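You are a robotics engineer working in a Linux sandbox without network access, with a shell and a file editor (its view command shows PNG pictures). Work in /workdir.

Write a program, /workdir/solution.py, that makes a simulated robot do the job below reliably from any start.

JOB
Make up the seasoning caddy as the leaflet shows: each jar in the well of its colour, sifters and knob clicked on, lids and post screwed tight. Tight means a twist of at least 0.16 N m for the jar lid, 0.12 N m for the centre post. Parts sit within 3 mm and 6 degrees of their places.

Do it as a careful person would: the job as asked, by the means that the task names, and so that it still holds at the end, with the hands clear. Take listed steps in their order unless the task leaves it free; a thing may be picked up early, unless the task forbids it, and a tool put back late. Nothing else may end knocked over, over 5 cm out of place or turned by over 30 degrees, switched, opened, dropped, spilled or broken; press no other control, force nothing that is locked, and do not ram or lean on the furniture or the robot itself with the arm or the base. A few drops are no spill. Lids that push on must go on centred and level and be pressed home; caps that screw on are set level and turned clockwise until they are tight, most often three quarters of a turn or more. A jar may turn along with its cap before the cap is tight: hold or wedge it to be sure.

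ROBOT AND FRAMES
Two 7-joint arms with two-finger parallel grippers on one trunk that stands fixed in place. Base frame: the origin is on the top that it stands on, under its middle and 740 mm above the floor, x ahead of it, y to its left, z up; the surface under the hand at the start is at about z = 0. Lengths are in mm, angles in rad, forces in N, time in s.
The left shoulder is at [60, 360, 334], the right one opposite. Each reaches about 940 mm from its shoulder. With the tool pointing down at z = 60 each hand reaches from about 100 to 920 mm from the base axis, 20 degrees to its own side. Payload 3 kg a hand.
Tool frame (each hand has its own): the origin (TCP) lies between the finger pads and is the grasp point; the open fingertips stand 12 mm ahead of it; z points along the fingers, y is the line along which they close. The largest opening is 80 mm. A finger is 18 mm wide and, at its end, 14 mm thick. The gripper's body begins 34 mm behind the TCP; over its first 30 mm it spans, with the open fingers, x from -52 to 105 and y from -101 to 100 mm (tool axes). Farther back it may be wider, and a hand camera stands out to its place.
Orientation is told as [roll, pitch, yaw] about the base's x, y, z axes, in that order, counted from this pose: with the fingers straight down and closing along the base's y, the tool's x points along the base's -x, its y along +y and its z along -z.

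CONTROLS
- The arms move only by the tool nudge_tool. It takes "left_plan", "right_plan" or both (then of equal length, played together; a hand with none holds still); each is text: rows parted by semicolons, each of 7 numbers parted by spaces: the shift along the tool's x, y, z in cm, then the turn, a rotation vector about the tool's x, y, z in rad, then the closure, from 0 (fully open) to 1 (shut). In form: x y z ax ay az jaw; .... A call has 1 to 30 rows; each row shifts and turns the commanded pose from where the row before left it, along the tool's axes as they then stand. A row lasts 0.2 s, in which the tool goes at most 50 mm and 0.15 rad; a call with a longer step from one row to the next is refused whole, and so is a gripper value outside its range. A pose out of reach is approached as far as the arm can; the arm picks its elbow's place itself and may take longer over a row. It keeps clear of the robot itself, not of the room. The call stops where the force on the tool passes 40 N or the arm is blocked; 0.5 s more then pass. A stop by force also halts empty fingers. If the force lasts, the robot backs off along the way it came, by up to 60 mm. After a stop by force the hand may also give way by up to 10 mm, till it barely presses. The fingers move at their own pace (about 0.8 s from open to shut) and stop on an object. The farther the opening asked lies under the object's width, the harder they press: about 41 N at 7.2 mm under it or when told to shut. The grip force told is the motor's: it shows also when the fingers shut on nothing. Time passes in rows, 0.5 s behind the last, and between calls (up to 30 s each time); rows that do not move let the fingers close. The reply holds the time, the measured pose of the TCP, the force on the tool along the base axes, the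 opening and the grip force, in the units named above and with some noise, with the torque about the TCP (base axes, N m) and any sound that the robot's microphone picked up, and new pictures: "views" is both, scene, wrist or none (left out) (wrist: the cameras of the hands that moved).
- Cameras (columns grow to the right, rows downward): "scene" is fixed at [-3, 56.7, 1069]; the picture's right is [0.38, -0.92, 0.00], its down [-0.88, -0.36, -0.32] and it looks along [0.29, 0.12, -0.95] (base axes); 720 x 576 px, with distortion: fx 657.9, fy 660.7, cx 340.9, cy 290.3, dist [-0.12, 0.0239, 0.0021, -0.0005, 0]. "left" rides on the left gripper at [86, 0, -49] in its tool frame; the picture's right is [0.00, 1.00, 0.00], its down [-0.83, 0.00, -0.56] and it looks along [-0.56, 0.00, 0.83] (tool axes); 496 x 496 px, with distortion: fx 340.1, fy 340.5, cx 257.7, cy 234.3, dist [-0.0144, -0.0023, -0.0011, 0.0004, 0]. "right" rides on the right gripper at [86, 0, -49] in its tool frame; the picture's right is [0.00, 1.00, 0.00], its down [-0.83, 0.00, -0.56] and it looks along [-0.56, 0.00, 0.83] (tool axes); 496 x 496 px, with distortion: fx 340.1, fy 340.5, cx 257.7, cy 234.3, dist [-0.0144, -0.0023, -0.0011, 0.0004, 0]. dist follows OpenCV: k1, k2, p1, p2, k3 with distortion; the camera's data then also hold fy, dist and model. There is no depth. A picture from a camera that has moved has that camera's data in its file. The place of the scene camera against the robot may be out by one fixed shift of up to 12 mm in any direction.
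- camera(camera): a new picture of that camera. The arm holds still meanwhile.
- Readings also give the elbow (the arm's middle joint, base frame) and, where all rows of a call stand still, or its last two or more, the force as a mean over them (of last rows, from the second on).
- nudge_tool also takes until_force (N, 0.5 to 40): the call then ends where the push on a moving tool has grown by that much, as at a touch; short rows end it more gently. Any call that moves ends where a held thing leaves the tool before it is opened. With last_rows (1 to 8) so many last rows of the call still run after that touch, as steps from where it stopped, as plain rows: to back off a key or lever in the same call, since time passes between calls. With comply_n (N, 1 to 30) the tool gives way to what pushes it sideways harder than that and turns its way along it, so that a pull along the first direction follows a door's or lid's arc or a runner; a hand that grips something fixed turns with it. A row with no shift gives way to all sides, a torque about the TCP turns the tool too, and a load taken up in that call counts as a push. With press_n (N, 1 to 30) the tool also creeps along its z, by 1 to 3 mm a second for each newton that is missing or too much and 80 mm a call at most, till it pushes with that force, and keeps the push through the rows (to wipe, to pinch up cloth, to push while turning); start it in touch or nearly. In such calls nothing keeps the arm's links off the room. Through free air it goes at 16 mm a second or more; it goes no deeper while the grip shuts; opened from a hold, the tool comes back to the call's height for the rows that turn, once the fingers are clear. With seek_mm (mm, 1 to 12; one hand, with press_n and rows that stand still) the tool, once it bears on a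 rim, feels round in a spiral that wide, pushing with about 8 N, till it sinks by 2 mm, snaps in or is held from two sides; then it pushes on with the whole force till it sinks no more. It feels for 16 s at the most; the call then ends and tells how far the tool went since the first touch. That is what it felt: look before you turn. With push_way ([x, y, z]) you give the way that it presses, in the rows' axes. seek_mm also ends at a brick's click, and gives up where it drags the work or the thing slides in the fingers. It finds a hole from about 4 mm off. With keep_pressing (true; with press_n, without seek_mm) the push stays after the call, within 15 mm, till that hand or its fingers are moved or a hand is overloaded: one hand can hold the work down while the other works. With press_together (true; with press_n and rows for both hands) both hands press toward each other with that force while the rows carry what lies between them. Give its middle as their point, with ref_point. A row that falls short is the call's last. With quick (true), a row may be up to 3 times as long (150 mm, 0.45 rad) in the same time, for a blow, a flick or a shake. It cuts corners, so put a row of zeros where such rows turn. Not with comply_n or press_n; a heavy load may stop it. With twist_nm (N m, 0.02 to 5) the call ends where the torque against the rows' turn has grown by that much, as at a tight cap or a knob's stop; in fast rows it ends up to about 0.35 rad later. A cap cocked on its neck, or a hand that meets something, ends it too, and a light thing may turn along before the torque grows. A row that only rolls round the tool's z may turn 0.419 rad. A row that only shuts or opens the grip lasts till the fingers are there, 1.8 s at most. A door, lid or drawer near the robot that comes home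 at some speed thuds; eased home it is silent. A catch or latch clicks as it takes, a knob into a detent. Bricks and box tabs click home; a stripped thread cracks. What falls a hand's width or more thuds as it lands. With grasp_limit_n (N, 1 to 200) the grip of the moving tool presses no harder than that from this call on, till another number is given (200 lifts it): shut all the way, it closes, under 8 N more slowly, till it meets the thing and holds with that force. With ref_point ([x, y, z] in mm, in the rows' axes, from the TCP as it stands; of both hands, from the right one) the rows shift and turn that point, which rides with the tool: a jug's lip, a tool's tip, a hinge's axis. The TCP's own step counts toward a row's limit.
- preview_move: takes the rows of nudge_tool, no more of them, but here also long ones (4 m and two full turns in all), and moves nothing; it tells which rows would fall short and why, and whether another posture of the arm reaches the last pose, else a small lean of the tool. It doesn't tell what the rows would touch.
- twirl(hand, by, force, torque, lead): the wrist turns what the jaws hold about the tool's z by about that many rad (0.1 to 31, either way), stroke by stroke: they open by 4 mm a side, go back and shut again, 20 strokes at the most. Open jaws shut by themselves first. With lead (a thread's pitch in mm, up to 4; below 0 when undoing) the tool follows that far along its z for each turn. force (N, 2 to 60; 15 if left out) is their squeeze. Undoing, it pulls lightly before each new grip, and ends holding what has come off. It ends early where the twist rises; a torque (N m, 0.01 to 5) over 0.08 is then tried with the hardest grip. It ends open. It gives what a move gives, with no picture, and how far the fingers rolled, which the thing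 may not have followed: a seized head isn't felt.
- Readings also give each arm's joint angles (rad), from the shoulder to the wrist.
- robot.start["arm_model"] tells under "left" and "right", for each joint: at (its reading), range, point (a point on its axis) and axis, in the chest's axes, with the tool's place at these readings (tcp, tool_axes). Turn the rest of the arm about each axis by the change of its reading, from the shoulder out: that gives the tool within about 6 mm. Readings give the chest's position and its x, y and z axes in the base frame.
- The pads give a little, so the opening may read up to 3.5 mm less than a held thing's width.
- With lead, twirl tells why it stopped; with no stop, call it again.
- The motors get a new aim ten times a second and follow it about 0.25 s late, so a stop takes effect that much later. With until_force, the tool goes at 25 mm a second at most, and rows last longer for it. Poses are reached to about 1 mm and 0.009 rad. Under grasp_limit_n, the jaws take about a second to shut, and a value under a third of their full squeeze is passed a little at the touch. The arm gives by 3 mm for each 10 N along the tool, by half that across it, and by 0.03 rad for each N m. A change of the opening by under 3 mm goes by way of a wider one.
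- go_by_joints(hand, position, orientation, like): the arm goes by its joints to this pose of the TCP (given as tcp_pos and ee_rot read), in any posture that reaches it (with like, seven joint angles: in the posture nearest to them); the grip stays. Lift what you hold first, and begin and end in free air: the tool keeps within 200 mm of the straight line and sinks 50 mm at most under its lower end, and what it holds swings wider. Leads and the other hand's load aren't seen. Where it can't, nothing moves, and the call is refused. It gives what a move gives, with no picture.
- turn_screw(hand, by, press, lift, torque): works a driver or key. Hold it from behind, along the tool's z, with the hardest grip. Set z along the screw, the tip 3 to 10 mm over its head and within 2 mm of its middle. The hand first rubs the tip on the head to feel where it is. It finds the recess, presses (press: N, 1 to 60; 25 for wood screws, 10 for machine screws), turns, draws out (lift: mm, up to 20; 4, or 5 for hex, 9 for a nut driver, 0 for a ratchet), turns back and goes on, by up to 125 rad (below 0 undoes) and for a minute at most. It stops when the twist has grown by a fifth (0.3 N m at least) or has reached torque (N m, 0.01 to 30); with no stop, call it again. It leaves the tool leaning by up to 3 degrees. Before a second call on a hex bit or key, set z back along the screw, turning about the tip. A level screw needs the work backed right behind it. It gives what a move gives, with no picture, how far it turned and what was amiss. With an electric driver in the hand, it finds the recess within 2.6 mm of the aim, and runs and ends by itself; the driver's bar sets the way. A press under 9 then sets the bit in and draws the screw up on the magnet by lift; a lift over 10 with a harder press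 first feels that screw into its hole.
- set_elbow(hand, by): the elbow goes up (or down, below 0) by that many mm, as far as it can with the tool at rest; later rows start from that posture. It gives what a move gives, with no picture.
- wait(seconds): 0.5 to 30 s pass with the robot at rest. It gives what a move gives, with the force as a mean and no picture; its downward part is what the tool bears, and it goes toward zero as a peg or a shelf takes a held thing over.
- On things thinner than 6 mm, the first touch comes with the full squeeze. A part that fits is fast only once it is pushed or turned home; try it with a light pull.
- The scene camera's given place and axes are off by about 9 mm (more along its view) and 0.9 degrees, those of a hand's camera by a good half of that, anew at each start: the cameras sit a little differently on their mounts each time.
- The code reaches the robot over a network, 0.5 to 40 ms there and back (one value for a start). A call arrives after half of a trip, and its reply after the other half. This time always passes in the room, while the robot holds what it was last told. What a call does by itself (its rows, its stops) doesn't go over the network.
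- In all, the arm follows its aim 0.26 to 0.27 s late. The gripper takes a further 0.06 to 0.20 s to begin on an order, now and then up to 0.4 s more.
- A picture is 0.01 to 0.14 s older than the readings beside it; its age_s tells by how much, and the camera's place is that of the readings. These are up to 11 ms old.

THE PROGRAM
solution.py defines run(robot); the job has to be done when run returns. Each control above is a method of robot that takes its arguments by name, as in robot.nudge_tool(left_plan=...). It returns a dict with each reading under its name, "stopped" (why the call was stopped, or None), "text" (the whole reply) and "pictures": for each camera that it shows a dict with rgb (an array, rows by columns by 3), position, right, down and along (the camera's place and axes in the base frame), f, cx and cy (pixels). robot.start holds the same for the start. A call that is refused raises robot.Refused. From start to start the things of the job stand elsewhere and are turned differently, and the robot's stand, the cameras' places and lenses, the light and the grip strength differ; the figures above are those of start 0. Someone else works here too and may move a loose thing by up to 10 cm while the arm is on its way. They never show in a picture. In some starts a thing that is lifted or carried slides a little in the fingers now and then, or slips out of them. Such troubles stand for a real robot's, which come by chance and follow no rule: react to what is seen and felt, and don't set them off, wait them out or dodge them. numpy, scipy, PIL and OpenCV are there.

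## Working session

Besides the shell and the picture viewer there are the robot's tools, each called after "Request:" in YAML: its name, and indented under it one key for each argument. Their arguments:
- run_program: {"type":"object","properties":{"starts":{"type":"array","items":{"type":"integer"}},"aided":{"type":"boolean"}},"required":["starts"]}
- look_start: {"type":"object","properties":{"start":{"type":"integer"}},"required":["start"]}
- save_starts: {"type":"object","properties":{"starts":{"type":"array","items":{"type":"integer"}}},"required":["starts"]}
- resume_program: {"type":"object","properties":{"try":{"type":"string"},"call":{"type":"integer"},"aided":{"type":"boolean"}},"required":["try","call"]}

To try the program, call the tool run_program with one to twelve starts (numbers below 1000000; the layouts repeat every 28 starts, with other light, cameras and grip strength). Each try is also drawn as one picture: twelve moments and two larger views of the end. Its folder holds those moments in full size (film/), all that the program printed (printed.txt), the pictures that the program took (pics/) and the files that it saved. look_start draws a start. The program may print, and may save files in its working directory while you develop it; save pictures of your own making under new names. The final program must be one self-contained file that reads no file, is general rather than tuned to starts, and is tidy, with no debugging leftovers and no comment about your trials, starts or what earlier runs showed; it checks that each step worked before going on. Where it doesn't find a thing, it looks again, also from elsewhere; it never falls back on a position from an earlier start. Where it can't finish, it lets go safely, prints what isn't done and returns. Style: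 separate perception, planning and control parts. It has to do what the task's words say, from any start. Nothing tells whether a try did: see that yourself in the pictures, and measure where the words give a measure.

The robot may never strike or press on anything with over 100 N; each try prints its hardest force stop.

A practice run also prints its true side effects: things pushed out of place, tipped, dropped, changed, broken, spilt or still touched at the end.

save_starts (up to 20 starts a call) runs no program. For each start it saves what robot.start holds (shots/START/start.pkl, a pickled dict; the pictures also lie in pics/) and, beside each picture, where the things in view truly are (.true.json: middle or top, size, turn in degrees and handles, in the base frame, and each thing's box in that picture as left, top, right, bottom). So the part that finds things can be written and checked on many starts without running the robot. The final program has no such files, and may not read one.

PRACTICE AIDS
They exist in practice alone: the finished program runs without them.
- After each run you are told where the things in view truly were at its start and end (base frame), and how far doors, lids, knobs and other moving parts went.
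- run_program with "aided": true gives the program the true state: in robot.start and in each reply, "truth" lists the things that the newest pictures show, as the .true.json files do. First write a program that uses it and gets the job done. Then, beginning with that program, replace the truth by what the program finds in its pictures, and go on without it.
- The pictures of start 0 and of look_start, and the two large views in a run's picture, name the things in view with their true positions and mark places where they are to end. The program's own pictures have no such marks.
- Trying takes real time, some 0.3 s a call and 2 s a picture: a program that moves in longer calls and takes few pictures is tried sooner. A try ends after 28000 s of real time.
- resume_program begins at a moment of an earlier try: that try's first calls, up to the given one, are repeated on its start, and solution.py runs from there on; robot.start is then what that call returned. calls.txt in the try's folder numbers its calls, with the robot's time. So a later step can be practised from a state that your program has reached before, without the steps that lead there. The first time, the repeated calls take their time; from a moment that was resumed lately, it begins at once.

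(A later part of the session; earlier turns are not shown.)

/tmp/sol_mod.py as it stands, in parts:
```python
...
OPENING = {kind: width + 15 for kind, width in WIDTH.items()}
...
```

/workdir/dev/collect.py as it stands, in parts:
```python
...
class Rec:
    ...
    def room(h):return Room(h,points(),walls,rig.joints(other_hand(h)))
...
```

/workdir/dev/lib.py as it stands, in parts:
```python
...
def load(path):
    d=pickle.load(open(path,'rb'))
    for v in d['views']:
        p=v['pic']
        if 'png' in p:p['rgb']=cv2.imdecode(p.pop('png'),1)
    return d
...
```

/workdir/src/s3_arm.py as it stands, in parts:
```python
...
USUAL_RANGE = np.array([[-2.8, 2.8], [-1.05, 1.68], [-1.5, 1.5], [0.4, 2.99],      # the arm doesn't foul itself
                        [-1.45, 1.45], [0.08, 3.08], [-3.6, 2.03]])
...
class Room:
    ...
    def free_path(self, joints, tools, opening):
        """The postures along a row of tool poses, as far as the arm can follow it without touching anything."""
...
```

```bash
cd /workdir && export OMP_NUM_THREADS=1 OPENBLAS_NUM_THREADS=1 && python - <<'E'
import pickle, numpy as np
r=pickle.load(open('runs/046_start159/rec.pkl','rb'))
for i in range(584,606):
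    c,k,a=r['rec'][i-1]
    if a and 'right_joint angles' in a:
        print(i,c,a['right_joint angles'],a['right_elbow'])
for i in (601,603): print(r['rec'][i-1][2]['text'])
E
cat src/s4b_plan.py
```

```text
584 go_by_joints [0.66, -0.051, 0.202, 2.318, 0.337, 1.168, -2.461] [102.6, -306.3, 654.5]
585 go_by_joints [0.895, 0.075, -0.017, 2.374, 0.367, 0.993, -2.512] [125.9, -278.7, 641.9]
587 go_by_joints [0.901, 0.079, -0.012, 2.391, 0.358, 0.953, -2.503] [126.7, -278.0, 643.8]
588 go_by_joints [0.901, 0.079, -0.012, 2.391, 0.358, 0.953, -2.503] [126.7, -278.0, 643.8]
589 nudge_tool [0.894, 0.143, -0.002, 2.403, 0.389, 0.878, -2.546] [139.2, -261.1, 634.1]
590 nudge_tool [1.031, 0.059, 0.12, 2.707, 1.005, -0.016, -0.997] [101.9, -269.0, 646.8]
591 nudge_tool [1.028, 0.061, 0.124, 2.705, 1.016, -0.014, -1.009] [101.9, -269.0, 646.8]
592 nudge_tool [0.857, 0.216, 0.108, 2.281, 0.002, 1.028, -3.077] [149.5, -240.9, 624.8]
593 go_by_joints [0.859, 0.216, 0.11, 2.281, 0.002, 1.04, -3.07] [149.5, -240.9, 624.8]
594 nudge_tool [0.857, 0.22, 0.112, 2.276, 0.007, 1.047, -3.075] [150.6, -240.1, 623.2]
595 nudge_tool [0.93, 0.075, 0.239, 2.676, 1.222, -0.03, -1.204] [107.9, -266.8, 643.1]
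596 nudge_tool [0.93, 0.073, 0.237, 2.677, 1.218, -0.031, -1.199] [108.0, -268.4, 642.2]
597 nudge_tool [0.738, 0.229, 0.23, 2.265, -0.031, 1.056, -3.042] [156.1, -246.3, 619.4]
598 go_by_joints [0.737, 0.227, 0.234, 2.276, -0.026, 1.045, -3.053] [157.0, -243.1, 622.1]
599 nudge_tool [0.735, 0.225, 0.232, 2.276, -0.028, 1.045, -3.053] [157.0, -243.1, 622.1]
600 nudge_tool [0.822, 0.08, 0.346, 2.676, 1.196, -0.038, -1.183] [109.0, -266.0, 641.2]
601 nudge_tool [1.627, 0.101, -0.447, 2.744, 0.834, -0.112, -0.473] [89.6, -254.4, 643.0]
602 nudge_tool [1.667, 0.101, -0.489, 2.744, 0.826, -0.108, -0.464] [88.5, -253.7, 639.1]
603 nudge_tool [2.388, 0.08, -1.211, 2.77, 0.826, -0.068, -0.456] [74.3, -268.0, 644.8]
604 nudge_tool [2.386, 0.08, -1.208, 2.77, 0.826, -0.07, -0.456] [75.7, -267.6, 647.6]
605 go_by_joints [2.054, -0.168, -0.857, 2.573, 1.201, -0.49, -0.265] [115.8, -329.6, 657.2]
time: 1301.9
left_tcp_pos: [379.4, 476.1, 469.6]
left_ee_rot: [0.0, -0.003, 0.347]
left_contact_force: [0.7, 0.4, -0.2]
left_torque: [0.01, -0.01, 0.05]
left_opening: 60.7
left_gripper_force: 0.0
left_joint angles: [-0.344, -0.695, -0.003, 2.358, -0.003, 1.475, 0.002]
left_elbow: [-71.5, 311.7, 628.4]
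right_tcp_pos: [309.1, 8.3, 139.0]
right_ee_rot: [0.019, -0.401, 0.812]
right_contact_force: [0.6, 0.0, -6.2]
right_torque: [-0.06, 0.02, 0.02]
right_opening: 21.0
right_gripper_force: 42.1
right_joint angles: [1.627, 0.101, -0.447, 2.744, 0.834, -0.112, -0.473]
right_elbow: [89.6, -254.4, 643.0]
right joints allow a turn about the tool's z of: [2.967, -4.712]
chest position: [-0.1, 0.0, 334.0]
chest axes: [[1.0, -0.0001, -0.0001], [0.0001, 1.0, 0.0], [0.0001, 0.0, 1.0]]
stops so far: 1, the hardest at 46 N
stopped in row 5 (right hand): the force on the tool passed its limit at 46 N (the readings are from after the stop); the commanded pose is now the measured one
time: 1304.4
left_tcp_pos: [379.3, 476.1, 469.6]
left_ee_rot: [0.0, -0.003, 0.347]
left_contact_force: [0.2, -0.8, 0.3]
left_torque: [0.0, -0.02, 0.0]
left_opening: 60.7
left_gripper_force: 0.1
left_joint angles: [-0.344, -0.695, -0.003, 2.358, -0.003, 1.475, 0.002]
left_elbow: [-71.5, 311.7, 628.4]
right_tcp_pos: [307.2, 4.3, 154.6]
right_ee_rot: [0.026, -0.408, 0.808]
right_contact_force: [0.1, -1.1, -0.3]
right_torque: [-0.02, -0.01, 0.01]
right_opening: 36.0
right_gripper_force: 0.1
right_joint angles: [2.388, 0.08, -1.211, 2.77, 0.826, -0.068, -0.456]
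right_elbow: [74.3, -268.0, 644.8]
right hand out of reach, approached as far as the arm can: row 2 (row 2: the arm can't take that pose from this posture; short by 7.0 mm and 0.0 rad)
right joints allow a turn about the tool's z of: [2.967, -4.538]
chest position: [-0.1, 0.0, 334.0]
chest axes: [[1.0, 0.0, 0.0], [0.0, 1.0, 0.0], [0.0, 0.0, 1.0]]
stops so far: 1, the hardest at 46 N


# ======================================================================================================
# Planning: grasps, and which part goes where next
# ======================================================================================================

WIDTH = {"jar": 43.6, "sifter": 38.0, "lid": 46.0, "post": 21.3, "knob": 37.2}          # between the pads
OPENING = {kind: width + 15 for kind, width in WIDTH.items()}
GRASP_HEIGHTS = {"jar": (70, 50, 30, 18), "sifter": (14,), "lid": (15,), "post": (112, 80, 45), "knob": (19,)}
APPROACH, HOVER = 55.0, 42.0                # the hand comes from so far along its fingers; a load from so high
UPRIGHT_REACH = (312.0, 755.0)              # from a shoulder's axis, where the hand works well pointing down


class Grasp(NamedTuple):
    """A way to hold a part across its y axis: the TCP's z in its frame, the hand's tilt, the TCP's x."""
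    height: float
    tilt: float
    aside: float = 0.0

    @property
    def tool(self):
        return shift([self.aside, 0, self.height]) @ rot_y(self.tilt) @ TOOL_DOWN


@lru_cache
def grasps_of(name, style):
    """The grasps of a part that leave it clear of the gripper's body.

    Styles: "fitting" for its seat; "wide" and "low" to stand it up; "across" to leave it lying; "foot" if it
    is upside down.  Low grasps and those across may be off the middle.
    """
    kind = name.split()[-1]
    shape, heights = SHAPES[name], GRASP_HEIGHTS[kind]
    heights, tilts = {
        "fitting": (heights[:1], np.array([0] if kind in ("sifter", "lid") else [0, 1, -1, 2, -2]) * 0.2),
        "wide": (heights[:1], np.arange(-5, 6) * 0.2),
        "low": (heights, np.arange(-8, 9) * 0.15),
        "across": (heights, [way * (np.pi / 2 + 0.2 * step) for way in (1, -1) for step in range(-5, 6)]),
        "foot": ([shape.height - heights[0]], np.pi + np.arange(-4, 5) * 0.2)}[style]
    asides = np.array([0, 1, -1] if style in ("low", "across") else [0]) * (12.0 if shape.square else 6.0)
    grasps = [Grasp(*way) for way in product(heights, tilts, asides)]
    return [grasp for grasp in grasps if place(inverse(grasp.tool), shape.cloud)[:, 2].min() > -31]


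def opening_for(part):
    """How wide the fingers come to a part; a lying jar may be rolled on to a corner."""
    return OPENING[part.kind] + 7 * (part.lies and part.shape.square)


def fingertips(tools, opening):
    return place(tools, grid([-9, 9], np.array([-12, 0, 0, 12]) + np.array([-1, -1, 1, 1]) * opening / 2, [12]))


def clear_of_floor(tools, part):
    """Tool poses lifted until the open fingertips stay above what the part lies on."""
    lowest = fingertips(tools, opening_for(part))[..., 2].min(-1)
    return shift(np.maximum(0, max(part.floor, 0) + 1 - lowest)[..., None] * UP) @ tools


def beyond_reach(points, hands=HANDS):
    """By how much places lie outside the rings in which the hands work pointing down, or in the other arm's lee."""
    beyond = []
    for hand in hands:
        reach, other = (spot[..., :2] - SHOULDER[hand][:2] for spot in (points, SHOULDER[other_hand(hand)]))
        radius = length(reach)
        passing = length(reach * np.clip(reach @ other / radius ** 2, 0, 1)[..., None] - other)
        beyond.append(np.max([UPRIGHT_REACH[0] - radius, radius - UPRIGHT_REACH[1], 275 - passing], 0))
    return np.maximum(0, np.min(beyond, 0))


@dataclass(eq=False)
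class Hold:
    """One hand at a part that rests somewhere."""
    hand: str
    grasp: Grasp
    pose: np.ndarray            # the part's, turned by its symmetry to suit the grasp
    tool: np.ndarray
    joints: np.ndarray
    approach: np.ndarray        # the posture drawn back along the fingers
    exit: list                  # the shifts that take the part out of its place
    hover: np.ndarray           # the posture at their end
    cost: float

    def cost_after(self, other):
        return self.cost + 0.2 * abs(self.joints - other.joints).max()


@dataclass(eq=False)
class Move:
    """A part to pick up, and where it is to go: a seat, a spot on the table, or (with no puts) the other hand."""
    part: Part
    pick: Hold
    puts: list = ()             # the holds that would do at the goal, the best first
    seat: Seat = None

    @property
    def cost(self):
        return self.pick.cost + sum(put.cost_after(self.pick) for put in self.puts[:1])


def cheapest(options):
    return min(options, key=lambda option: option.cost, default=None)


def paired(part, picks, puts, seat=None):
    moves = [Move(part, pick, sorted((put for put in puts if put.grasp == pick.grasp),
                                     key=lambda put: put.cost_after(pick)), seat) for pick in picks]
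    return [move for move in moves if move.puts]


def way_out(room, joints, tool, part, cramped):
    """The shifts that free a gripped part, and the posture at their end; a cramped one may first go aside."""
    rise = HOVER * UP
    asides = place(rot_z(np.arange(8) * TURN / 8), np.array([[55, 0, BOARD + 2]]))[:, 0] if cramped else []
    for shifts in [[rise]] + [[aside, rise] for aside in sorted(asides, key=lambda aside: aside @ tool[:3, 2])]:
        motions = np.eye(4)[None]
        for offset in shifts:
            motions = np.concatenate([motions, straight(motions[-1], offset)])
        gaps = room.gap(carry_balls(motions, part.balls()))
        if gaps.min() > min(gaps[0] - 3, 0):
            path = room.free_path(joints, motions[1:] @ tool, WIDTH[part.kind])
            if len(path) == len(motions) - 1:
                return shifts, path[-1]
    return None


def fingertip_poses(points):
    """Tool poses, turned and tilted in many ways, that have the lowest edge of the shut fingers at these points."""
    yaw, tilt = grid(np.arange(16) * TURN / 16, [0, 0.3, 0.6, 0.8, 1.0]).T
    turns = rot_z(yaw) @ rot_y(tilt) @ TOOL_DOWN @ shift(-np.c_[-9 * np.sign(tilt), 0 * tilt, 12 + 0 * tilt])
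    return (shift(points)[:, None] @ turns).reshape(-1, 4, 4)


def pushing_poses(part, way, floor):
    """Tool poses from which the shut fingers, and they alone, meet a part when they go this way."""
    cloud, across = part.cloud(), np.cross(UP, way)
    ahead, beside = np.array([way, across]) @ (cloud - part.middle).T
    level = np.r_[part.middle[:2], floor + min(part.shape.height / 3, 8)]
    asides = [-16, 0, 16] if part.lies and part.shape.square else [0]
    tips = [level + (ahead[abs(beside - aside) < 8].min() - back) * way + aside * across
            for aside, back in product(asides, (8, 16, 24))]
    tools = fingertip_poses(np.array(tips))
    balls = carry_balls(shift(14 * way) @ tools, hand_balls(0))
    gaps = cKDTree(cloud).query(balls[..., :3], distance_upper_bound=40)[0] - balls[..., 3]
    return tools[(gaps[:, :len(HAND_BALLS)].min(1) > 0) & (gaps[:, len(HAND_BALLS):].min(1) < -3)]


def dragging_poses(part, way):
    """Tool poses from which the shut fingers, let down on a low part, take it along this way.

    They bear on a flat top, or reach over the crest of a lying post.
    """
    axis, above = part.pose[:3, 2], np.r_[part.middle[:2], part.cloud()[:, 2].max() + 5]
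    if part.kind == "post" and part.lies and abs(axis @ way) < 0.5:
        tools = fingertip_poses(above - 6 * (way + UP) + np.outer([0, -20, 20], axis))
        return tools[(tools[:, :3, 2] @ way < -0.5) & (abs(tools[:, :3, 1] @ axis) > 0.88)]
    offsets = {"lid": [0], "sifter": [0], "jar": [0, -20, 12] if part.lies else []}.get(part.kind, [])
    tools = fingertip_poses(above + np.outer(offsets, axis))
    return tools[tools[:, 2, 2] > -0.99]


class Planner:
    """Chooses holds and moves for one arm at a time; the other one waits in its rest posture."""

    def __init__(self, scene, joints_of):
        self.scene, self.joints_of = scene, joints_of
        self.rest = dict.fromkeys(HANDS)
        self.barred = {hand: [] for hand in HANDS}      # postures that have not worked out

    def room(self, hand, without=(), other_joints=None, cramped=None):
        """The room for one arm.  It has smaller margins round a cramped part, and no wall where that lies."""
        other_joints = self.rest[other_hand(hand)] if other_joints is None else other_joints
        walls, margins = self.scene.walls, ()
        if cramped:
            walls = np.r_[np.maximum(walls[:2], cramped.cloud()[:, :2].max(0)) + 9, walls[2]]
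            margins = (8, self.scene.floors_near(cramped.middle, 110).max())
        return Room(hand, self.scene.points(without), walls, other_joints, self.barred[hand], *margins)

    def holds(self, hand, part, grasps, without, near=None, each=2, cramped=False):
        """The best ways, `each` for every grasp, in which a hand can be at a part and take it away.

        A cramped jar may be met askew.
        """
        if length(part.middle - SHOULDER[hand]) > 1020:
            return []
        room, opening = self.room(hand, without, cramped=cramped and part), opening_for(part)
        if part.shape.square:
            ways = grid(np.arange(4) * TURN / 4, [0, 0.3, -0.3] if cramped else [0], range(len(grasps)))
        else:
            level_y = np.arctan2(part.pose[2, 1], part.pose[2, 0])
            ways = grid(level_y + np.arange(24) * TURN / 24, [0], range(len(grasps)))
        turns, skews, indices = ways[:, 0], ways[:, 1], ways[:, 2].astype(int)
        poses = part.pose @ rot_z(turns)
        exact = poses @ rot_z(skews) @ np.array([grasp.tool for grasp in grasps])[indices]
        tools = clear_of_floor(exact, part)
        lift = (tools - exact)[:, 2, 3]
        usable = np.flatnonzero((lift < (4.5 if part.kind == "sifter" else 8)) & (tools[:, 2, 2] < -0.35))
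        gaps = room.hand_gap(tools[usable, None] @ shift(-UP * np.linspace(0, APPROACH, 4)[:, None]), opening).min(1)
        usable, gaps = usable[gaps > 1.5], gaps[gaps > 1.5]
        tips = fingertips(tools, opening)
        on_board = tips[..., 2] < self.scene.table.lookup(ndimage.maximum_filter(self.scene.floor, 3), tips)
        costs, postures = room.best_postures(tools[usable], near)
        heights, tilts, asides = np.array(grasps)[indices].T
        unsure = 6 * on_board.mean(1) + lift / 4 + 10 * abs(skews) + 3 * (asides != 0)
        unsure += 20 * abs(tilts) * (part.floor > CADDY_TOP - 5) + np.maximum(0, part.shape.height / 3 - heights) / 5
        costs += np.maximum(0, 14 - gaps) / 4 + (unsure + 5 * (1 + tools[:, 2, 2]) + 8 * abs(tools[:, 2, 1]))[usable]
        found = []
        for cost, joints, i in sorted(zip(costs, postures, usable), key=lambda option: option[0]):
            grasp, tool = grasps[indices[i]], tools[i]
            if np.isfinite(cost) and sum(hold.grasp == grasp for hold in found) < each and len(found) < 16:
                back = room.free_path(joints, straight(tool, -APPROACH * tool[:3, 2]), opening)
                out = len(back) == 4 and way_out(room, joints, tool, part, cramped)
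                if out:
                    found.append(Hold(hand, grasp, poses[i], tool, joints, back[-1], *out, cost + len(out[0])))
        return found

    def picks(self, hand, part, style, ignoring=(), **manner):
        without = self.scene.pile(part) + list(ignoring)
        return self.holds(hand, part, grasps_of(part.name, style), without, self.joints_of(hand), **manner)

    def seat_holds(self, hand, seat):
        return self.holds(hand, Part(seat.name, seat.pose), grasps_of(seat.name, "fitting"), seat.base.stack(), each=4)

    def middle_in_reach(self):
        """Whether a hand that points straight down can fit the post."""
        seat, = seats_for("post", self.scene.parts)
        return any(hold.grasp.tilt == 0 for hand in HANDS for hold in self.seat_holds(hand, seat))

    def direct_moves(self, part, puts, ignoring=()):
        """The moves of a level part straight to a seat; `puts` maps a hand and a seat to its holds there."""
        moves = []
        for hand in HANDS if part.stands else ():
            seats = [seat for other, seat in puts if other == hand and seat.name == part.name]
            picks = self.picks(hand, part, "fitting", ignoring, each=3) if seats else []
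            moves += [move for seat in seats for move in paired(part, picks, puts[hand, seat], seat)]
        return moves

    def spots(self, part, hand, room_needed, shunned):
        """Free spots, the handiest first, where a hand may leave a part."""
        spots, room = self.scene.free_spots([part])
        cost = (beyond_reach(spots, [hand]) / 60 + beyond_reach(spots) / 20 - np.minimum(room, 110) / 40
                + length(spots - part.middle) / 500 + np.maximum(0, spots[:, 0] - 450) / 100
                + np.maximum(0, 290 - length(spots - shunned[:, None])).sum(0) / 50)
        usable = (room > room_needed) & (beyond_reach(spots) < 30)
        chosen = []
        for spot in spots[usable][np.argsort(cost[usable])]:
            if len(chosen) < 14 and all(length(spot - other) > 90 for other in chosen):
                chosen.append(spot)
        return chosen

    def table_holds(self, hand, part, grasps, useful=lambda there: True, upright=True, shunned=()):
        """Holds that leave a part on a free spot of the table where it is of use; upright, or leaning as it does.

        A squat part is left leaning so little that it rights itself.
        """
        poses = rot_z(np.arange(3 if part.shape.square else 1) * np.pi / 6)
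        if not upright:
            squat = part.shape.height < 50 and not part.upturned
            left = Part(part.name, rot_y(min(lean(part.pose), 0.55))) if squat else part
            poses = rot_z(np.arange(8) * TURN / 8) @ shift(-np.r_[left.middle[:2], left.floor]) @ left.pose
        room_needed = 95 if part.lies and not upright else 56
        for spot in self.spots(part, hand, room_needed, np.array([self.scene.caddy.middle, *shunned])):
            found = []
            for there in (Part(part.name, pose) for pose in shift(spot) @ poses):
                holds = self.holds(hand, there, grasps, [part])
                found += holds if holds and useful(Part(part.name, at_rest(there))) else []
            if found:
                return found
        return []

    def relocation(self, part, useful=lambda there: True, shunned=()):
        """A move that stands an ill-placed part on a useful spot, or is a first step to that."""
        if part.upturned:
            return cheapest([Move(part, pick) for hand in HANDS for pick in self.picks(hand, part, "foot")])

        def can_be_stood_up(there):
            return any(self.picks(hand, there, "wide", [part]) for hand in HANDS)

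        as_it_is = [] if part.stands else [("across" if part.lies else "low", False)]
        for style, upright in [("wide", True), ("low", True)] + as_it_is:
            moves = []
            for hand in HANDS:
                picks = self.picks(hand, part, style, cramped=style != "wide")
                if picks:
                    puts = self.table_holds(hand, part, sorted({pick.grasp for pick in picks}),
                                            can_be_stood_up if style == "across" else useful, upright, shunned)
                    moves += paired(part, picks, puts)
            if moves:
                return cheapest(moves)
        return None

    def clearance(self, part):
        """A move that takes away a loose neighbour which keeps the hands from a part."""
        near = [other for other in self.scene.parts if other is not part and not other.base
                and other.kind != "caddy" and length(other.middle - part.middle) < 200]
        styles = ("foot",) if part.pose[2, 2] < -0.5 else ("low", "across")

        def ways(ignoring):
            return sum(len(self.picks(*way, ignoring, cramped=True)) for way in product(HANDS, [part], styles))

        as_it_is = ways(())
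        for blockers in [[other] for other in near] + [near]:
            if ways(blockers) > as_it_is:
                moves = filter(None, (self.relocation(other, shunned=[part.middle]) for other in blockers))
                return cheapest(moves)
        return None

    def next_move(self, puts):
        """The best move of a loose part towards one of these seats, or None.  Those on the caddy come first."""
        loose = [part for name in sorted({seat.name for _, seat in puts}) for part in self.scene.loose(name)]
        in_the_way = [part for part in loose if self.scene.over_caddy(part.middle)]
        return self.move_of(in_the_way, puts) or self.move_of([p for p in loose if p not in in_the_way], puts)

    def move_of(self, parts, puts):
        """The best move of one of these parts: to a seat, else to a better spot, else that of a neighbour."""
        move = cheapest([move for part in parts for move in self.direct_moves(part, puts)])
        for part in parts:
            move = move or self.relocation(part, partial(self.direct_moves, puts=puts, ignoring=[part]))
        for part in parts:
            move = move or self.clearance(part)
        return move

    def ways_off(self, part):
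        """Free ways over the table, as rows of motions, that take a part out of its corner; the best first."""
        room, ways = self.room(HANDS[0], [part], cramped=part), []
        style = "across" if part.lies else "foot" if part.upturned else "wide"
        for angle in np.arange(16) * TURN / 16:
            motions = shift(np.arange(0, 166, 15)[:, None] * [np.cos(angle), np.sin(angle), 0])
            floors = self.scene.table.lookup(self.scene.floor, place(motions, part.cloud())).max(1)
            gaps, middles = room.gap(carry_balls(motions, part.balls())), place(motions, part.middle[None])[:, 0]
            free = (floors <= floors[0]) & (gaps > min(gaps[0] - 3, 15)) & (middles[:, 0] > min(middles[0, 0] - 1, 40))
            openness = np.minimum(STAND_TREE.query(middles)[0], (room.walls[:2] - middles[:, :2]).min(1) + 60)
            for end in {min(end, np.argmin(np.r_[free, False]) - 1) for end in (4, 7, 11)} - {-1, 0, 1}:
                there = Part(part.name, motions[end] @ part.pose)
                in_reach = any(self.picks(hand, there, style, [part], each=1) for hand in HANDS)
                ways.append((openness[end] - openness[0] + in_reach * (200 - 8 * end), motions[:end + 1]))
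        return [motions for worth, motions in sorted(ways, key=lambda way: -way[0]) if worth > 25]

    def shove(self, part):
        """A hold from which the shut fingers can drag or push a part that no hand can grip out of its corner."""
        floor = self.scene.floors_near(part.middle, 60).max()
        rooms = {hand: [self.room(hand, without, cramped=part) for without in ([part], ())] for hand in HANDS}
        ways = self.ways_off(part)
        for motions, drag in [*product(ways, [True]), *product(ways, [False])]:
            holds, offset = [], motions[-1, :3, 3]
            poses = dragging_poses(part, unit(offset)) if drag else pushing_poses(part, unit(offset), floor)
            for hand, (room, beside) in rooms.items():
                tools = poses[(beside.hand_gap(poses, 0) > 2.5) & (room.hand_gap(motions[-1] @ poses, 0) > 2.5)]
                costs, postures = beside.best_postures(tools, self.joints_of(hand))
                costs += 12 * abs(tools[:, 2, 2] + 0.9)
                for i in np.argsort(costs)[:min(np.isfinite(costs).sum(), 6)]:
                    back = straight(np.eye(4), -APPROACH * tools[i, :3, 2])
                    before = beside.free_path(postures[i], back @ tools[i], 0)
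                    after = room.free_path(postures[i], np.concatenate([motions, back @ motions[-1]]) @ tools[i], 0)
                    if len(before) == 4 and len(after) == len(motions) + 4:
                        holds.append(Hold(hand, None, part.pose, tools[i], postures[i], before[-1], [offset],
                                          after[-1], costs[i]))
            if holds:
                return cheapest(holds)
        return None

    def handover(self, giver, name, grasp):
        """Where the other hand can take a part that is held by its foot: the postures of giver and taker."""
        taker, opening = other_hand(giver), OPENING[name.split()[-1]]
        x, y, z, yaw, slant, roll = self.scene.rng.uniform([260, -260, 380, -1.1, -0.5, 0],
                                                           [520, 100, 560, 1.1, 0.5, TURN], (2500, 6)).T
        towards_taker = rot_z(yaw) @ rot_x(np.sign(SHOULDER[giver][1]) * np.pi / 2 + slant)
        poses = shift(np.c_[x, y, z]) @ towards_taker @ rot_z(roll)
        tools = {giver: poses @ grasp, taker: poses @ rot_z(np.pi / 2) @ grasps_of(name, "fitting")[0].tool}
        rooms = {hand: Room(hand, self.scene.points(), self.scene.walls, None, self.barred[hand]) for hand in HANDS}
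        costs, joints = zip(*[rooms[hand].best_postures(tools[hand]) for hand in (giver, taker)])
        for i in np.argsort(sum(costs))[:min(np.isfinite(sum(costs)).sum(), 60)]:
            tool, beside_giver = tools[taker][i], self.room(taker, (), joints[0][i])
            path = rooms[taker].free_path(joints[1][i], straight(tool, -90 * tool[:3, 2]), opening)
            if len(path) == 4 and beside_giver.arm_gap(path[-1]) > 0:
                return joints[0][i], path[-1]
        raise Trouble(f"the hands cannot meet to turn the {name} over")

    def free_turn(self, hand, part, way):
        """How far the hand can turn about a mounted part's axis from where it is, clockwise if `way` is -1."""
        room, joints = self.room(hand, part.stack()), self.joints_of(hand)
        tools = about(part.middle, rot_z(way * np.arange(1, 31) * 0.1)) @ room.arm.tool(joints)
        return max(0.1 * len(room.free_path(joints, tools, OPENING[part.kind] + 5)) - 0.1, 0)

    def caddy_shifts(self):
        """Straight shifts of the caddy through free room that bring its middle within reach, and no shift."""
        scene, centre = self.scene, self.scene.caddy.pose[:2, 3]
        things = np.r_[scene.points(scene.pile(scene.caddy)), STAND]
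        tree = cKDTree(np.r_[things[things[:, 2] < 120], scene.table.cells[scene.floor.ravel() > 0]][:, :2])
        shifts = grid(np.arange(-120, 121, 8), np.arange(-120, 121, 8))
        gaps = tree.query(centre + np.linspace(0, 1, 6)[:, None, None] * shifts)[0] - scene.caddy.shape.half_width
        free = gaps.min(0) > min(gaps[0, 0] - 1, 8)
        cost = beyond_reach(centre + shifts) + length(shifts) / 5 + np.maximum(0, 20 - gaps[-1]) / 2
        return [np.zeros(3)] + [np.r_[offset, 0] for offset in shifts[free][np.argsort(cost[free])[:7:3]]]

    def caddy_move(self, seats):
        """A way to turn and shift the caddy, by a jar without a lid, so that more of these seats come in reach.

        Returns the jar, the hold on it and the motions (base frame) to go through, or None.
        """
        caddy, places = self.scene.caddy, np.array([seat.pose[:3, 3] for seat in seats])
        places = np.r_[places, [caddy.pose[:3, 3]] * 2]
        carried = self.scene.pile(caddy)
        lidded = [part.stack()[-2] for part in carried if part.kind == "lid"]

        def worth(motions):
            beyond = beyond_reach(place(motions, places))
            return (beyond == 0).sum(-1) - np.minimum(beyond, 150).sum(-1) / 400

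        ways = []
        for offset, way in product(self.caddy_shifts(), (1, -1)):
            turns = about(caddy.pose[:3, 3] + offset, rot_z(way * np.arange(0.1, 3.5, 0.1))) @ shift(offset)
            motions = np.concatenate([straight(np.eye(4), offset, int(length(offset) / 10) + 1), turns])
            idle = length(place(motions, places) - places).max(1) < 30
            ways.append((motions, np.where(idle, -np.inf, worth(motions) - np.arange(len(motions)) / 100)))
        best, option = worth(np.eye(4)) - 0.05, None
        for hand, jar in product(HANDS, [part for part in carried if part.kind == "jar" and part not in lidded]):
            room = self.room(hand, carried)
            for hold, (motions, values) in product(self.picks(hand, jar, "fitting", each=4), ways):
                values = values - hold.cost / 30
                if values.max() > best:
                    path = room.free_path(hold.joints, motions[:values.argmax() + 1] @ hold.tool, OPENING["jar"])
                    for end in np.argsort(-values[:len(path)])[:4]:
                        tool = motions[end] @ hold.tool
                        away = room.free_path(path[end], straight(tool, -APPROACH * tool[:3, 2]), OPENING["jar"])
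                        if values[end] > best and len(away) == 4:
                            best, option = values[end], (jar, hold, motions[:end + 1])
        return option
```

```bash
cd /workdir && export OMP_NUM_THREADS=1 OPENBLAS_NUM_THREADS=1 && cat > dev/c5.py <<'E'
import pickle, numpy as np, glob
for f in sorted(glob.glob('runs/04*/rec.pkl')+glob.glob('runs/03[6-9]*/rec.pkl')):
    try: r=pickle.load(open(f,'rb'))
    except Exception as e: print(f,e); continue
    last={}
    lo={0:9,1:9};jumps=[]
    for i,(c,k,a) in enumerate(r['rec']):
        if not a or 'right_joint angles' not in a: continue
        h='left' if 'left_plan' in k else 'right'
        q=np.array(a[h+'_joint angles'])
        if c=='nudge_tool' and 'twist_nm' in k:
            e=a[h+'_ee_rot']; t=int(np.hypot(e[0],e[1])>0.1)
            lo[t]=min(lo[t],q[5])
        if c=='nudge_tool' and h in last and abs(q-last[h])[0]>0.5: jumps.append((i+1,np.round(last[h],2).tolist(),np.round(q,2).tolist(), 'short' if 'short by' in a['text'] else ''))
        for hh in ('left','right'): last[hh]=np.array(a[hh+'_joint angles'])
    print(f[5:-8],lo[0],lo[1],[j for j in jumps if abs(j[1][1])<0.3 or j[3]][:2])
E
python -m dev.c5 | cut -c1-260
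```

```text
036_start40 9 9 []
037_start34 0.318 9 [(70, [-2.4, 0.07, 0.87, 2.96, -0.37, 0.15, 0.15], [-1.89, 0.35, 0.19, 2.77, -1.29, 0.07, 0.88], ''), (135, [1.23, 0.22, -0.4, 2.59, 0.26, 0.35, 1.94], [0.67, 0.2, 0.11, 2.6, -0.05, 0.34, -0.74], '')]
038_start34 0.321 9 [(92, [-0.38, 0.08, -0.91, 2.96, 0.41, 0.14, -0.39], [-0.9, 0.35, -0.23, 2.77, 1.28, 0.09, -1.09], '')]
039_start34 0.325 9 [(97, [-2.39, 0.07, 0.87, 2.96, -0.34, 0.15, 0.13], [-1.88, 0.35, 0.18, 2.78, -1.29, 0.07, 0.88], '')]
040_start34 0.279 9 [(99, [-0.41, 0.08, -0.89, 2.95, 0.42, 0.15, -0.4], [-0.93, 0.35, -0.21, 2.77, 1.26, 0.07, -1.08], ''), (113, [-0.44, 0.06, -0.85, 2.96, 0.36, 0.15, -0.42], [-0.95, 0.35, -0.17, 2.78, 1.29, 0.06, -1.18], '')]
041_start101 9 9 []
041_start105 9 9 []
041_start107 9 9 []
041_start109 9 9 []
041_start114 9 9 []
041_start118 9 9 []
041_start132 9 9 []
041_start138 9 9 []
041_start15 9 9 []
041_start171 9 9 []
041_start175 9 9 []
041_start52 9 9 []
042_start52 0.279 9 []
043_start101 0.291 9 []
043_start105 9 9 []
043_start107 0.311 9 []
043_start109 0.281 9 []
043_start114 0.29 9 [(323, [2.05, 0.04, -0.94, 2.94, 0.2, 0.18, 1.46], [1.53, 0.32, -0.23, 2.79, 1.03, 0.08, 0.83], '')]
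043_start118 0.286 9 [(298, [-0.4, 0.09, -0.86, 2.95, 0.46, 0.15, -0.14], [-0.91, 0.36, -0.2, 2.77, 1.25, 0.07, -0.79], ''), (551, [-2.4, 0.07, 0.88, 2.96, -0.37, 0.14, 0.14], [-1.88, 0.35, 0.19, 2.77, -1.26, 0.08, 0.86], '')]
043_start132 0.283 9 [(197, [-0.4, 0.09, -0.86, 2.95, 0.44, 0.16, -0.13], [-0.92, 0.36, -0.18, 2.77, 1.29, 0.06, -0.81], ''), (230, [-0.44, 0.08, -0.84, 2.95, 0.41, 0.16, -2.2], [-0.98, 0.35, -0.14, 2.77, 1.28, 0.05, -2.9], '')]
043_start138 0.297 9 [(113, [0.83, 0.22, -1.34, 2.76, 0.56, 0.19, 0.06], [0.1, 0.33, -0.56, 2.66, 0.92, 0.06, -0.27], ''), (448, [1.92, -0.29, -1.2, 2.96, -0.78, 0.39, -2.14], [1.42, -0.16, -0.58, 3.01, -0.34, 0.28, 0.47], '')]
043_start15 0.283 9 []
043_start171 0.271 9 [(552, [-1.01, -0.21, 0.81, 2.99, 0.48, 0.33, -0.73], [-0.48, -0.15, 0.15, 3.01, 0.1, 0.27, -3.38], ''), (590, [-0.32, -0.28, 0.25, 2.98, 0.16, 0.43, -0.8], [0.18, -0.28, -0.37, 2.96, -0.22, 0.46, -3.45], '')]
043_start175 0.295 9 []
044_start105 0.283 9 []
045_start121 0.545 9 [(517, [-0.03, 0.04, 0.94, 2.93, -0.2, 0.18, -0.72], [0.48, 0.32, 0.25, 2.79, -1.06, 0.09, -0.06], '')]
045_start123 0.283 9 [(302, [-0.4, 0.08, -0.87, 2.95, 0.45, 0.16, -0.14], [-0.93, 0.36, -0.18, 2.77, 1.27, 0.06, -0.8], ''), (537, [-2.4, 0.07, 0.87, 2.96, -0.38, 0.15, 0.16], [-1.89, 0.35, 0.2, 2.78, -1.24, 0.07, 0.83], '')]
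045_start126 0.286 0.691 [(336, [-0.31, 0.08, -0.88, 2.96, 0.42, 0.15, -0.03], [-0.83, 0.36, -0.19, 2.77, 1.3, 0.07, -0.74], '')]
045_start141 0.276 9 [(594, [-0.83, -0.19, 0.66, 2.99, 0.38, 0.32, -0.55], [-0.32, -0.16, 0.05, 3.01, 0.04, 0.28, -3.22], '')]
045_start145 0.281 9 []
045_start148 0.288 9 [(316, [-0.4, 0.09, -0.83, 2.94, 0.44, 0.16, -0.34], [-0.9, 0.35, -0.17, 2.77, 1.23, 0.06, -0.98], '')]
045_start150 9 9 []
045_start152 0.281 9 []
045_start153 0.353 9 [(330, [-0.41, 0.08, -0.88, 2.95, 0.44, 0.15, 0.1], [-0.93, 0.36, -0.2, 2.77, 1.25, 0.07, -0.54], '')]
045_start167 0.295 9 []
045_start168 0.278 0.471 [(648, [-1.87, -0.26, 1.81, 2.17, 1.16, 2.85, -2.54], [-0.97, -0.36, 0.99, 2.4, 1.38, 2.87, -2.37], '')]
045_start172 0.274 0.663 []
046_start150 0.278 9 []
046_start156 0.279 9 []
046_start158 0.278 9 []
046_start159 0.297 -0.112 [(417, [0.95, 0.26, -0.04, 2.4, 0.02, 0.48, 1.03], [0.42, 0.3, 0.45, 2.39, -0.27, 0.5, -1.66], ''), (468, [1.23, 0.22, -0.14, 2.48, 0.06, 0.45, -0.73], [0.67, 0.24, 0.37, 2.47, -0.2, 0.45, -3.44], '')]
046_start162 0.288 9 []
046_start178 0.307 9 []
```

```bash
cd /workdir && export OMP_NUM_THREADS=1 OPENBLAS_NUM_THREADS=1 && cp -r src src_bak_046 && cat > dev/e1.py <<'E'
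from dev.ed import sub
sub('s4b_plan','''        return max(0.1 * len(room.free_path(joints, tools, OPENING[part.kind] + 5)) - 0.1, 0)
''','''        wrist_folded = room.free_path(joints, tools, OPENING[part.kind] + 5)[:, 5] < USUAL_RANGE[5, 0]
        return max(0.1 * np.argmax(np.r_[wrist_folded, True]) - 0.1, 0)
''')
E
python -m dev.e1; cat src/s7_job.py src/s5_rig.py src/s4a_look.py src/s0_head.py
```

```text
# ======================================================================================================
# The job
# ======================================================================================================

STEPS = ("jar", "sifter", "lid", "post", "knob")        # the leaflet's order
PATIENCE = 90                                           # moves that one of them may take; a setback counts as several


class Job(Fitter):
    """Makes up the caddy, and recovers from what goes wrong on the way."""

    def carry_out(self, move):
        self.pick(move.part, move.pick)
        if move.seat:
            self.mount(move.seat, move.puts)
        elif move.puts:
            self.set_down(move.puts)
        else:
            self.turn_over()
            self.set_down()

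    def advance(self, kind):
        """Makes one move towards filling the seats for a kind of part."""
        scene, planner = self.scene, self.planner
        seats = scene.open_seats(kind)
        if scene.slack_parts():
            return self.tighten(scene.slack_parts()[0])
        puts = {key: holds for key in product(HANDS, seats) if (holds := planner.seat_holds(*key))}
        in_reach = {seat for _, seat in puts}
        last_handle = kind == "lid" and len(in_reach) == 1 and (len(seats) > 1 or not planner.middle_in_reach())
        if last_handle and (turn := planner.caddy_move(seats)):
            return self.move_caddy(*turn)
        for name in {seat.name for seat in in_reach}:
            if not scene.loose(name) or name in self.last_seen:
                return self.search(name, self.last_seen.pop(name, None))
        if move := planner.next_move(puts):
            return self.carry_out(move)
        if len(in_reach) < len(seats) and (turn := planner.caddy_move([s for s in seats if s not in in_reach])):
            return self.move_caddy(*turn)
        stuck = [part for part in scene.parts if not part.base and part.name in {seat.name for seat in in_reach}]
        for part in stuck:
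            if hold := planner.shove(part):
                return self.shove(part, hold)
        raise Stuck(stuck[self.rng.integers(len(stuck))]) if stuck else Trouble(f"no place for a {kind} is in reach")

    def recover(self, trouble):
        """Frees the hands after a setback, and looks for what has gone missing."""
        if self.load:
            hand, part = self.load.hand, self.load.part
            self.rig.wait()
            try:
                self.check_load()
                self.set_down()
            except Dropped as drop:
                self.load = None
                self.forget(part, drop.spot)
                self.rig.set_opening(hand, OPENING[part.kind])
        if isinstance(trouble, Missing):
            part = trouble.part
            if self.scene.caddy not in part.stack():
                return self.forget(part, part.middle)
            self.find_caddy_again(108)
            if part.base:
                self.inspect(part)

    def step_at_hand(self):
        """The first of the leaflet's steps that isn't done, or None."""
        slack = [part.kind for part in self.scene.slack_parts()]
        return next((kind for kind in STEPS if kind in slack or self.scene.open_seats(kind)), None)

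    def make_up(self):
        effort, trouble = dict.fromkeys(STEPS, 0), None
        while kind := self.step_at_hand():
            if effort[kind] > PATIENCE:
                raise Trouble(f"the {kind} step was given up")
            effort[kind] += 1
            try:
                if trouble:
                    self.recover(trouble)
                    trouble = None
                else:
                    self.advance(kind)
            except (Trouble, ValueError, IndexError) as setback:
                print(f"Setback: {setback}")
                effort[kind], trouble = effort[kind] + (12 if isinstance(setback, Stuck) else 2), trouble or setback

    def withdraw(self):
        """Puts down what is held and takes both hands clear."""
        for action in [self.set_down] * bool(self.load) + [self.unload] + [partial(self.park, h) for h in HANDS]:
            try:
                action()
            except (Trouble, Unsafe) as trouble:
                print(f"While withdrawing: {trouble}")

    def report(self):
        mounted = [part.name for part in self.scene.parts if part.base and not part.slack]
        undone = [f"{NEEDED[name] - mounted.count(name)} x {name}" for name in SEARCH_ORDER
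                  if mounted.count(name) < NEEDED[name]]
        print("Not fitted: " + ", ".join(undone) if undone else "The caddy is made up.")


def run(robot):
    job = Job(robot)
    try:
        job.survey()
        job.make_up()
    except (Trouble, Unsafe) as trouble:
        print(f"Stopped: {trouble}")
    finally:
        job.withdraw()
        job.report()


# ======================================================================================================
# Control: the robot's calls
# ======================================================================================================

class Refusal(Trouble):
    """The robot turned a call down; nothing has moved."""


class Bump(Trouble):
    """An arm has met something on its way."""


class Rig:
    """The robot's controls, with its latest readings."""

    def __init__(self, robot):
        self.robot, self.state = robot, robot.start
        self.jaw = {hand: min(max(1 - self.opening(hand) / 80, 0), 1) for hand in HANDS}
        self.sounds = []

    def tool(self, hand):
        return pose_from_reading(self.state[hand + "_tcp_pos"], self.state[hand + "_ee_rot"])

    def joints(self, hand):
        return np.array(self.state[hand + "_joint angles"])

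    def opening(self, hand):
        return self.state[hand + "_opening"]

    def torque(self, hand):
        """The twist that works against a clockwise turn of the hand, seen from above."""
        return max(self.state[hand + "_torque"][2], 0.0)

    def holds(self, hand):
        """Whether there is anything between the shut fingers."""
        return self.jaw[hand] == 1 and self.opening(hand) > 8

    def grips(self, hand, kind, askew=False):
        """Whether the shut fingers are as far apart as a part of this kind is wide, or as a jar is askew."""
        excess = self.opening(hand) - WIDTH[kind]
        return self.holds(hand) and -3.5 < excess < (14.5 if askew and kind == "jar" else 3.5)

    def distance(self, hand, tool):
        """How far the tool is from a pose; a turn counts as it shows 50 mm from the TCP."""
        return max(length((self.tool(hand) - tool)[:3, 3]), 50 * angle_between(self.tool(hand), tool))

    def balls(self, hand):
        """Balls that fill an arm, its hand and its fingers."""
        return np.concatenate([ARMS[hand].balls(self.joints(hand))[0],
                               carry_balls(self.tool(hand), hand_balls(self.opening(hand)))])

    def _call(self, control, **arguments):
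        try:
            reply = getattr(self.robot, control)(**arguments)
        except self.robot.Refused as refusal:
            raise Refusal(f"{control} was refused: {refusal}") from None
        if "left_tcp_pos" in reply:
            self.state = reply
        if reply.get("heard"):
            self.sounds.append(str(reply["heard"]))
        return reply

    def picture(self, hand):
        return self._call("camera", camera=hand)["pictures"][hand]

    def wait(self):
        self._call("wait", seconds=1.0)

    def glide(self, hand, joints, tool=None):
        """Goes by the joints to a posture, or to a tool pose in the posture nearest to it."""
        tool = ARMS[hand].tool(joints) if tool is None else tool
        reply = self._call("go_by_joints", hand=hand, position=tool[:3, 3].tolist(),
                           orientation=angles_of(tool).tolist(), like=np.asarray(joints).tolist())
        if any(word in str(reply["stopped"]) for word in ("force", "blocked")):
            raise Bump(f"the {hand} arm met something")
        if reply["stopped"] or self.distance(hand, tool) > 6:
            raise Trouble(f"the {hand} arm did not arrive: {reply['stopped']}")

    def trim(self, hand, tool, within=0.6):
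        """Goes a short way to a tool pose; by the joints, which is the more exact, if the robot will."""
        try:
            for _ in range(2):
                if self.distance(hand, tool) > within:
                    self.glide(hand, self.joints(hand), tool)
        except Refusal:
            if self.sweep(hand, [(tool, 3)], until_force=8):
                raise Trouble(f"the {hand} hand met something") from None

    def nudge(self, hand, steps, **options):
        """Plays steps (poses relative to the tool), in as few calls as may be; tells why, if one was stopped."""
        rows = [" ".join(f"{number:.5f}" for number in (*(untwist(step) / [10, 10, 10, 1, 1, 1]), self.jaw[hand]))
                for step in steps]
        for first in range(0, len(rows), 30):
            reply = self._call("nudge_tool", **{hand + "_plan": "; ".join(rows[first:first + 30])}, **options)
            if reply["stopped"]:
                return str(reply["stopped"])
        return ""

    def sweep(self, hand, legs, **options):
        """Goes straight from pose to pose; each comes with its pace in mm per row."""
        here, steps = self.tool(hand), []
        for goal, pace in legs:
            change = untwist(inverse(here) @ goal)
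            rows = int(max(length(change[:3]) / pace, length(change[3:]) / min(pace / 100, 0.14))) + 1
            between = twist(np.linspace(0, 1, rows + 1)[:, None] * change)
            here, steps = goal, steps + list(inverse(between[:-1]) @ between[1:])
        stopped = self.nudge(hand, steps, **options)
        if not stopped and self.distance(hand, here) > 10:
            raise Trouble(f"the {hand} arm fell short of its aim")
        return stopped

    def slide(self, hand, offset, pace=12.0, **options):
        """Shifts the tool by an offset given in base axes."""
        return self.sweep(hand, [(shift(offset) @ self.tool(hand), pace)], **options)

    def turn(self, hand, centre, angle, pace, **options):
        """Turns the tool about the upright line through a point, by `pace` rad per row."""
        rows, tool = int(abs(angle) / pace - 1e-6) + 1, self.tool(hand)
        return self.nudge(hand, [inverse(tool) @ about(centre, rot_z(angle / rows)) @ tool] * rows, **options)

    def roll(self, hand, angle):
        """Turns the tool briskly about its own axis."""
        rows = int(abs(angle) / 0.38) + 1
        self.nudge(hand, [rot_z(angle / rows)] * rows)

    def pressing(self, hand, force):
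        """The options that make a move push straight down with a force."""
        return {"press_n": force, "push_way": (-self.tool(hand)[2, :3]).tolist()}

    def feel_in(self, hand, force):
        """Pushes down and feels round for a way in."""
        self.nudge(hand, [np.eye(4)] * 3, seek_mm=4, **self.pressing(hand, force))

    def set_opening(self, hand, opening):
        jaw = min(max(1 - opening / 80, 0), 1)
        if jaw != self.jaw[hand] or opening and abs(self.opening(hand) - opening) > 3:
            self.jaw[hand] = jaw
            self.nudge(hand, [np.eye(4)])
def plan_look(room, mount, target, distance, near, opening, seen_from=(), pitches=(0, 0.3, 0.6, 0.9, 1.2),
              floor=60.0, steep=0.3):
    """Postures (best first, with costs) from which the hand's camera shows the target, if possible anew."""
    yaw, pitch = grid(np.arange(24) * TURN / 24, pitches).T
    turn = rot_z(yaw) @ rot_y(pitch) @ TOOL_DOWN
    ray = (turn @ mount)[:, :3, :3] @ unit(np.array([0, -0.06, 1]))
    eyes = target - distance * ray
    tools = shift(eyes - (turn @ mount)[:, :3, 3]) @ turn
    lowest = carry_balls(tools, hand_balls(opening)) @ [0, 0, 1, -1]
    usable = np.flatnonzero((lowest.min(1) > floor) & (room.hand_gap(tools, opening) > 22)
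                            & room.sight(eyes, target, 62))
    cost, joints = room.best_postures(tools[usable], near)
    cost += steep * np.arccos(-ray[usable, 2])
    for eye in seen_from:
        cost += 6 * np.maximum(0, 0.8 - np.arccos(np.clip(ray[usable] @ unit(target - eye), -1, 1)))
    return [(cost[i], joints[i]) for i in np.argsort(cost)[:4] if np.isfinite(cost[i])]


def plan_rest(room):
    """Postures in which an arm is out of the other's way: high, drawn in, turned to its own side."""
    side = np.sign(room.arm.shoulder[1])
    bearing = side * np.radians(np.arange(80, -21, -10))
    tools = shift(room.arm.shoulder * [1, 1, 0]) @ rot_z(bearing) @ shift([340, 0, 470]) @ TOOL_DOWN
    cost, joints = room.best_postures(tools)
    free = np.isfinite(cost) & (room.hand_gap(tools, 80) > 30)
    return list(joints[free][:3])


"""Make up the seasoning caddy: jars into their wells, then sifters, lids, centre post and knob.

Lengths are in mm, angles in rad, forces in N.  A pose is a 4 x 4 matrix in the base frame.  A part's own
frame has its origin in the middle of its foot and z along its axis.
"""
import heapq
from dataclasses import dataclass, field
from functools import lru_cache, partial
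from itertools import islice, product, takewhile
from typing import NamedTuple

import cv2
import numpy as np
from scipy import ndimage
from scipy.optimize import least_squares
from scipy.spatial import cKDTree
from scipy.spatial.transform import Rotation

HANDS = ("left", "right")
UP = np.array([0.0, 0.0, 1.0])
TURN = 2 * np.pi


class Trouble(Exception):
    """A step did not work out; the caller may look again and try another way."""


class Unsafe(Exception):
    """The job has to end, as going on might do harm."""


# ======================================================================================================
# Geometry
# ======================================================================================================

def _spin(angle, i, j):
    angle = np.asarray(angle, float)
    pose = np.zeros(angle.shape + (4, 4)) + np.eye(4)
    pose[..., i, i] = pose[..., j, j] = np.cos(angle)
    pose[..., j, i] = np.sin(angle)
    pose[..., i, j] = -np.sin(angle)
    return pose


def rot_x(angle):
    return _spin(angle, 1, 2)


def rot_y(angle):
    return _spin(angle, 2, 0)


def rot_z(angle):
    return _spin(angle, 0, 1)


def shift(vector):
    vector = np.asarray(vector, float)
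    pose = np.zeros(vector.shape[:-1] + (4, 4)) + np.eye(4)
    pose[..., :3, 3] = vector
    return pose


def twist(vector):
    """The pose of a shift (first three numbers) with a rotation vector (last three)."""
    vector = np.asarray(vector, float)
    pose = shift(vector[..., :3])
    pose[..., :3, :3] = Rotation.from_rotvec(vector[..., 3:]).as_matrix()
    return pose


def untwist(pose):
    return np.concatenate([pose[..., :3, 3], Rotation.from_matrix(pose[..., :3, :3]).as_rotvec()], -1)


def inverse(pose):
    return np.linalg.inv(pose)


def place(pose, points):
    """Points (n, 3) carried by one pose or by a stack of poses."""
    return points @ np.swapaxes(pose[..., :3, :3], -1, -2) + pose[..., None, :3, 3]


def carry_balls(pose, balls):
    """The same for balls, which are rows of x, y, z and radius."""
    centres = place(pose, balls[:, :3])
    return np.concatenate([centres, np.broadcast_to(balls[:, 3:], centres.shape[:-1] + (1,))], -1)


def balls_at(points, radius):
    return np.c_[points, np.full(len(points), radius)]


def about(point, motion):
    """A motion given in base axes, with its turn made about a point."""
    return shift(point) @ motion @ shift(-np.asarray(point))


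def straight(pose, offset, steps=4):
    """Poses along a shift given in base axes."""
    return shift(np.linspace(0, 1, steps + 1)[1:, None] * offset) @ pose


def length(vectors):
    return np.linalg.norm(vectors, axis=-1)


def unit(vectors):
    return vectors / np.maximum(length(vectors), 1e-9)[..., None]


def wrap(angle):
    return (angle + np.pi) % TURN - np.pi


def lean(pose):
    """How far a pose's z axis is from pointing up."""
    return np.arccos(np.clip(pose[..., 2, 2], -1, 1))


def angle_between(first, second):
    return length(untwist(inverse(first) @ second)[..., 3:])


def turned_onto(axis, goal):
    """The least turn that brings one direction onto another."""
    normal = np.cross(axis, goal)
    return twist(np.r_[0, 0, 0, unit(normal) * np.arctan2(length(normal), axis @ goal)])


def grid(*axes):
    return np.stack(np.meshgrid(*axes, indexing="ij"), -1).reshape(-1, len(axes)).astype(float)


TOOL_DOWN = np.diag([-1.0, 1.0, -1.0, 1.0])


def pose_from_reading(position, angles):
    return shift(position) @ rot_z(angles[2]) @ rot_y(angles[1]) @ rot_x(angles[0]) @ TOOL_DOWN


def angles_of(tool):
    turn = tool @ TOOL_DOWN
    yaw = np.arctan2(turn[1, 0], turn[0, 0])
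    rest = rot_z(-yaw) @ turn
    return np.array([np.arctan2(-rest[1, 2], rest[1, 1]), np.arctan2(-rest[2, 0], rest[0, 0]), yaw])
```

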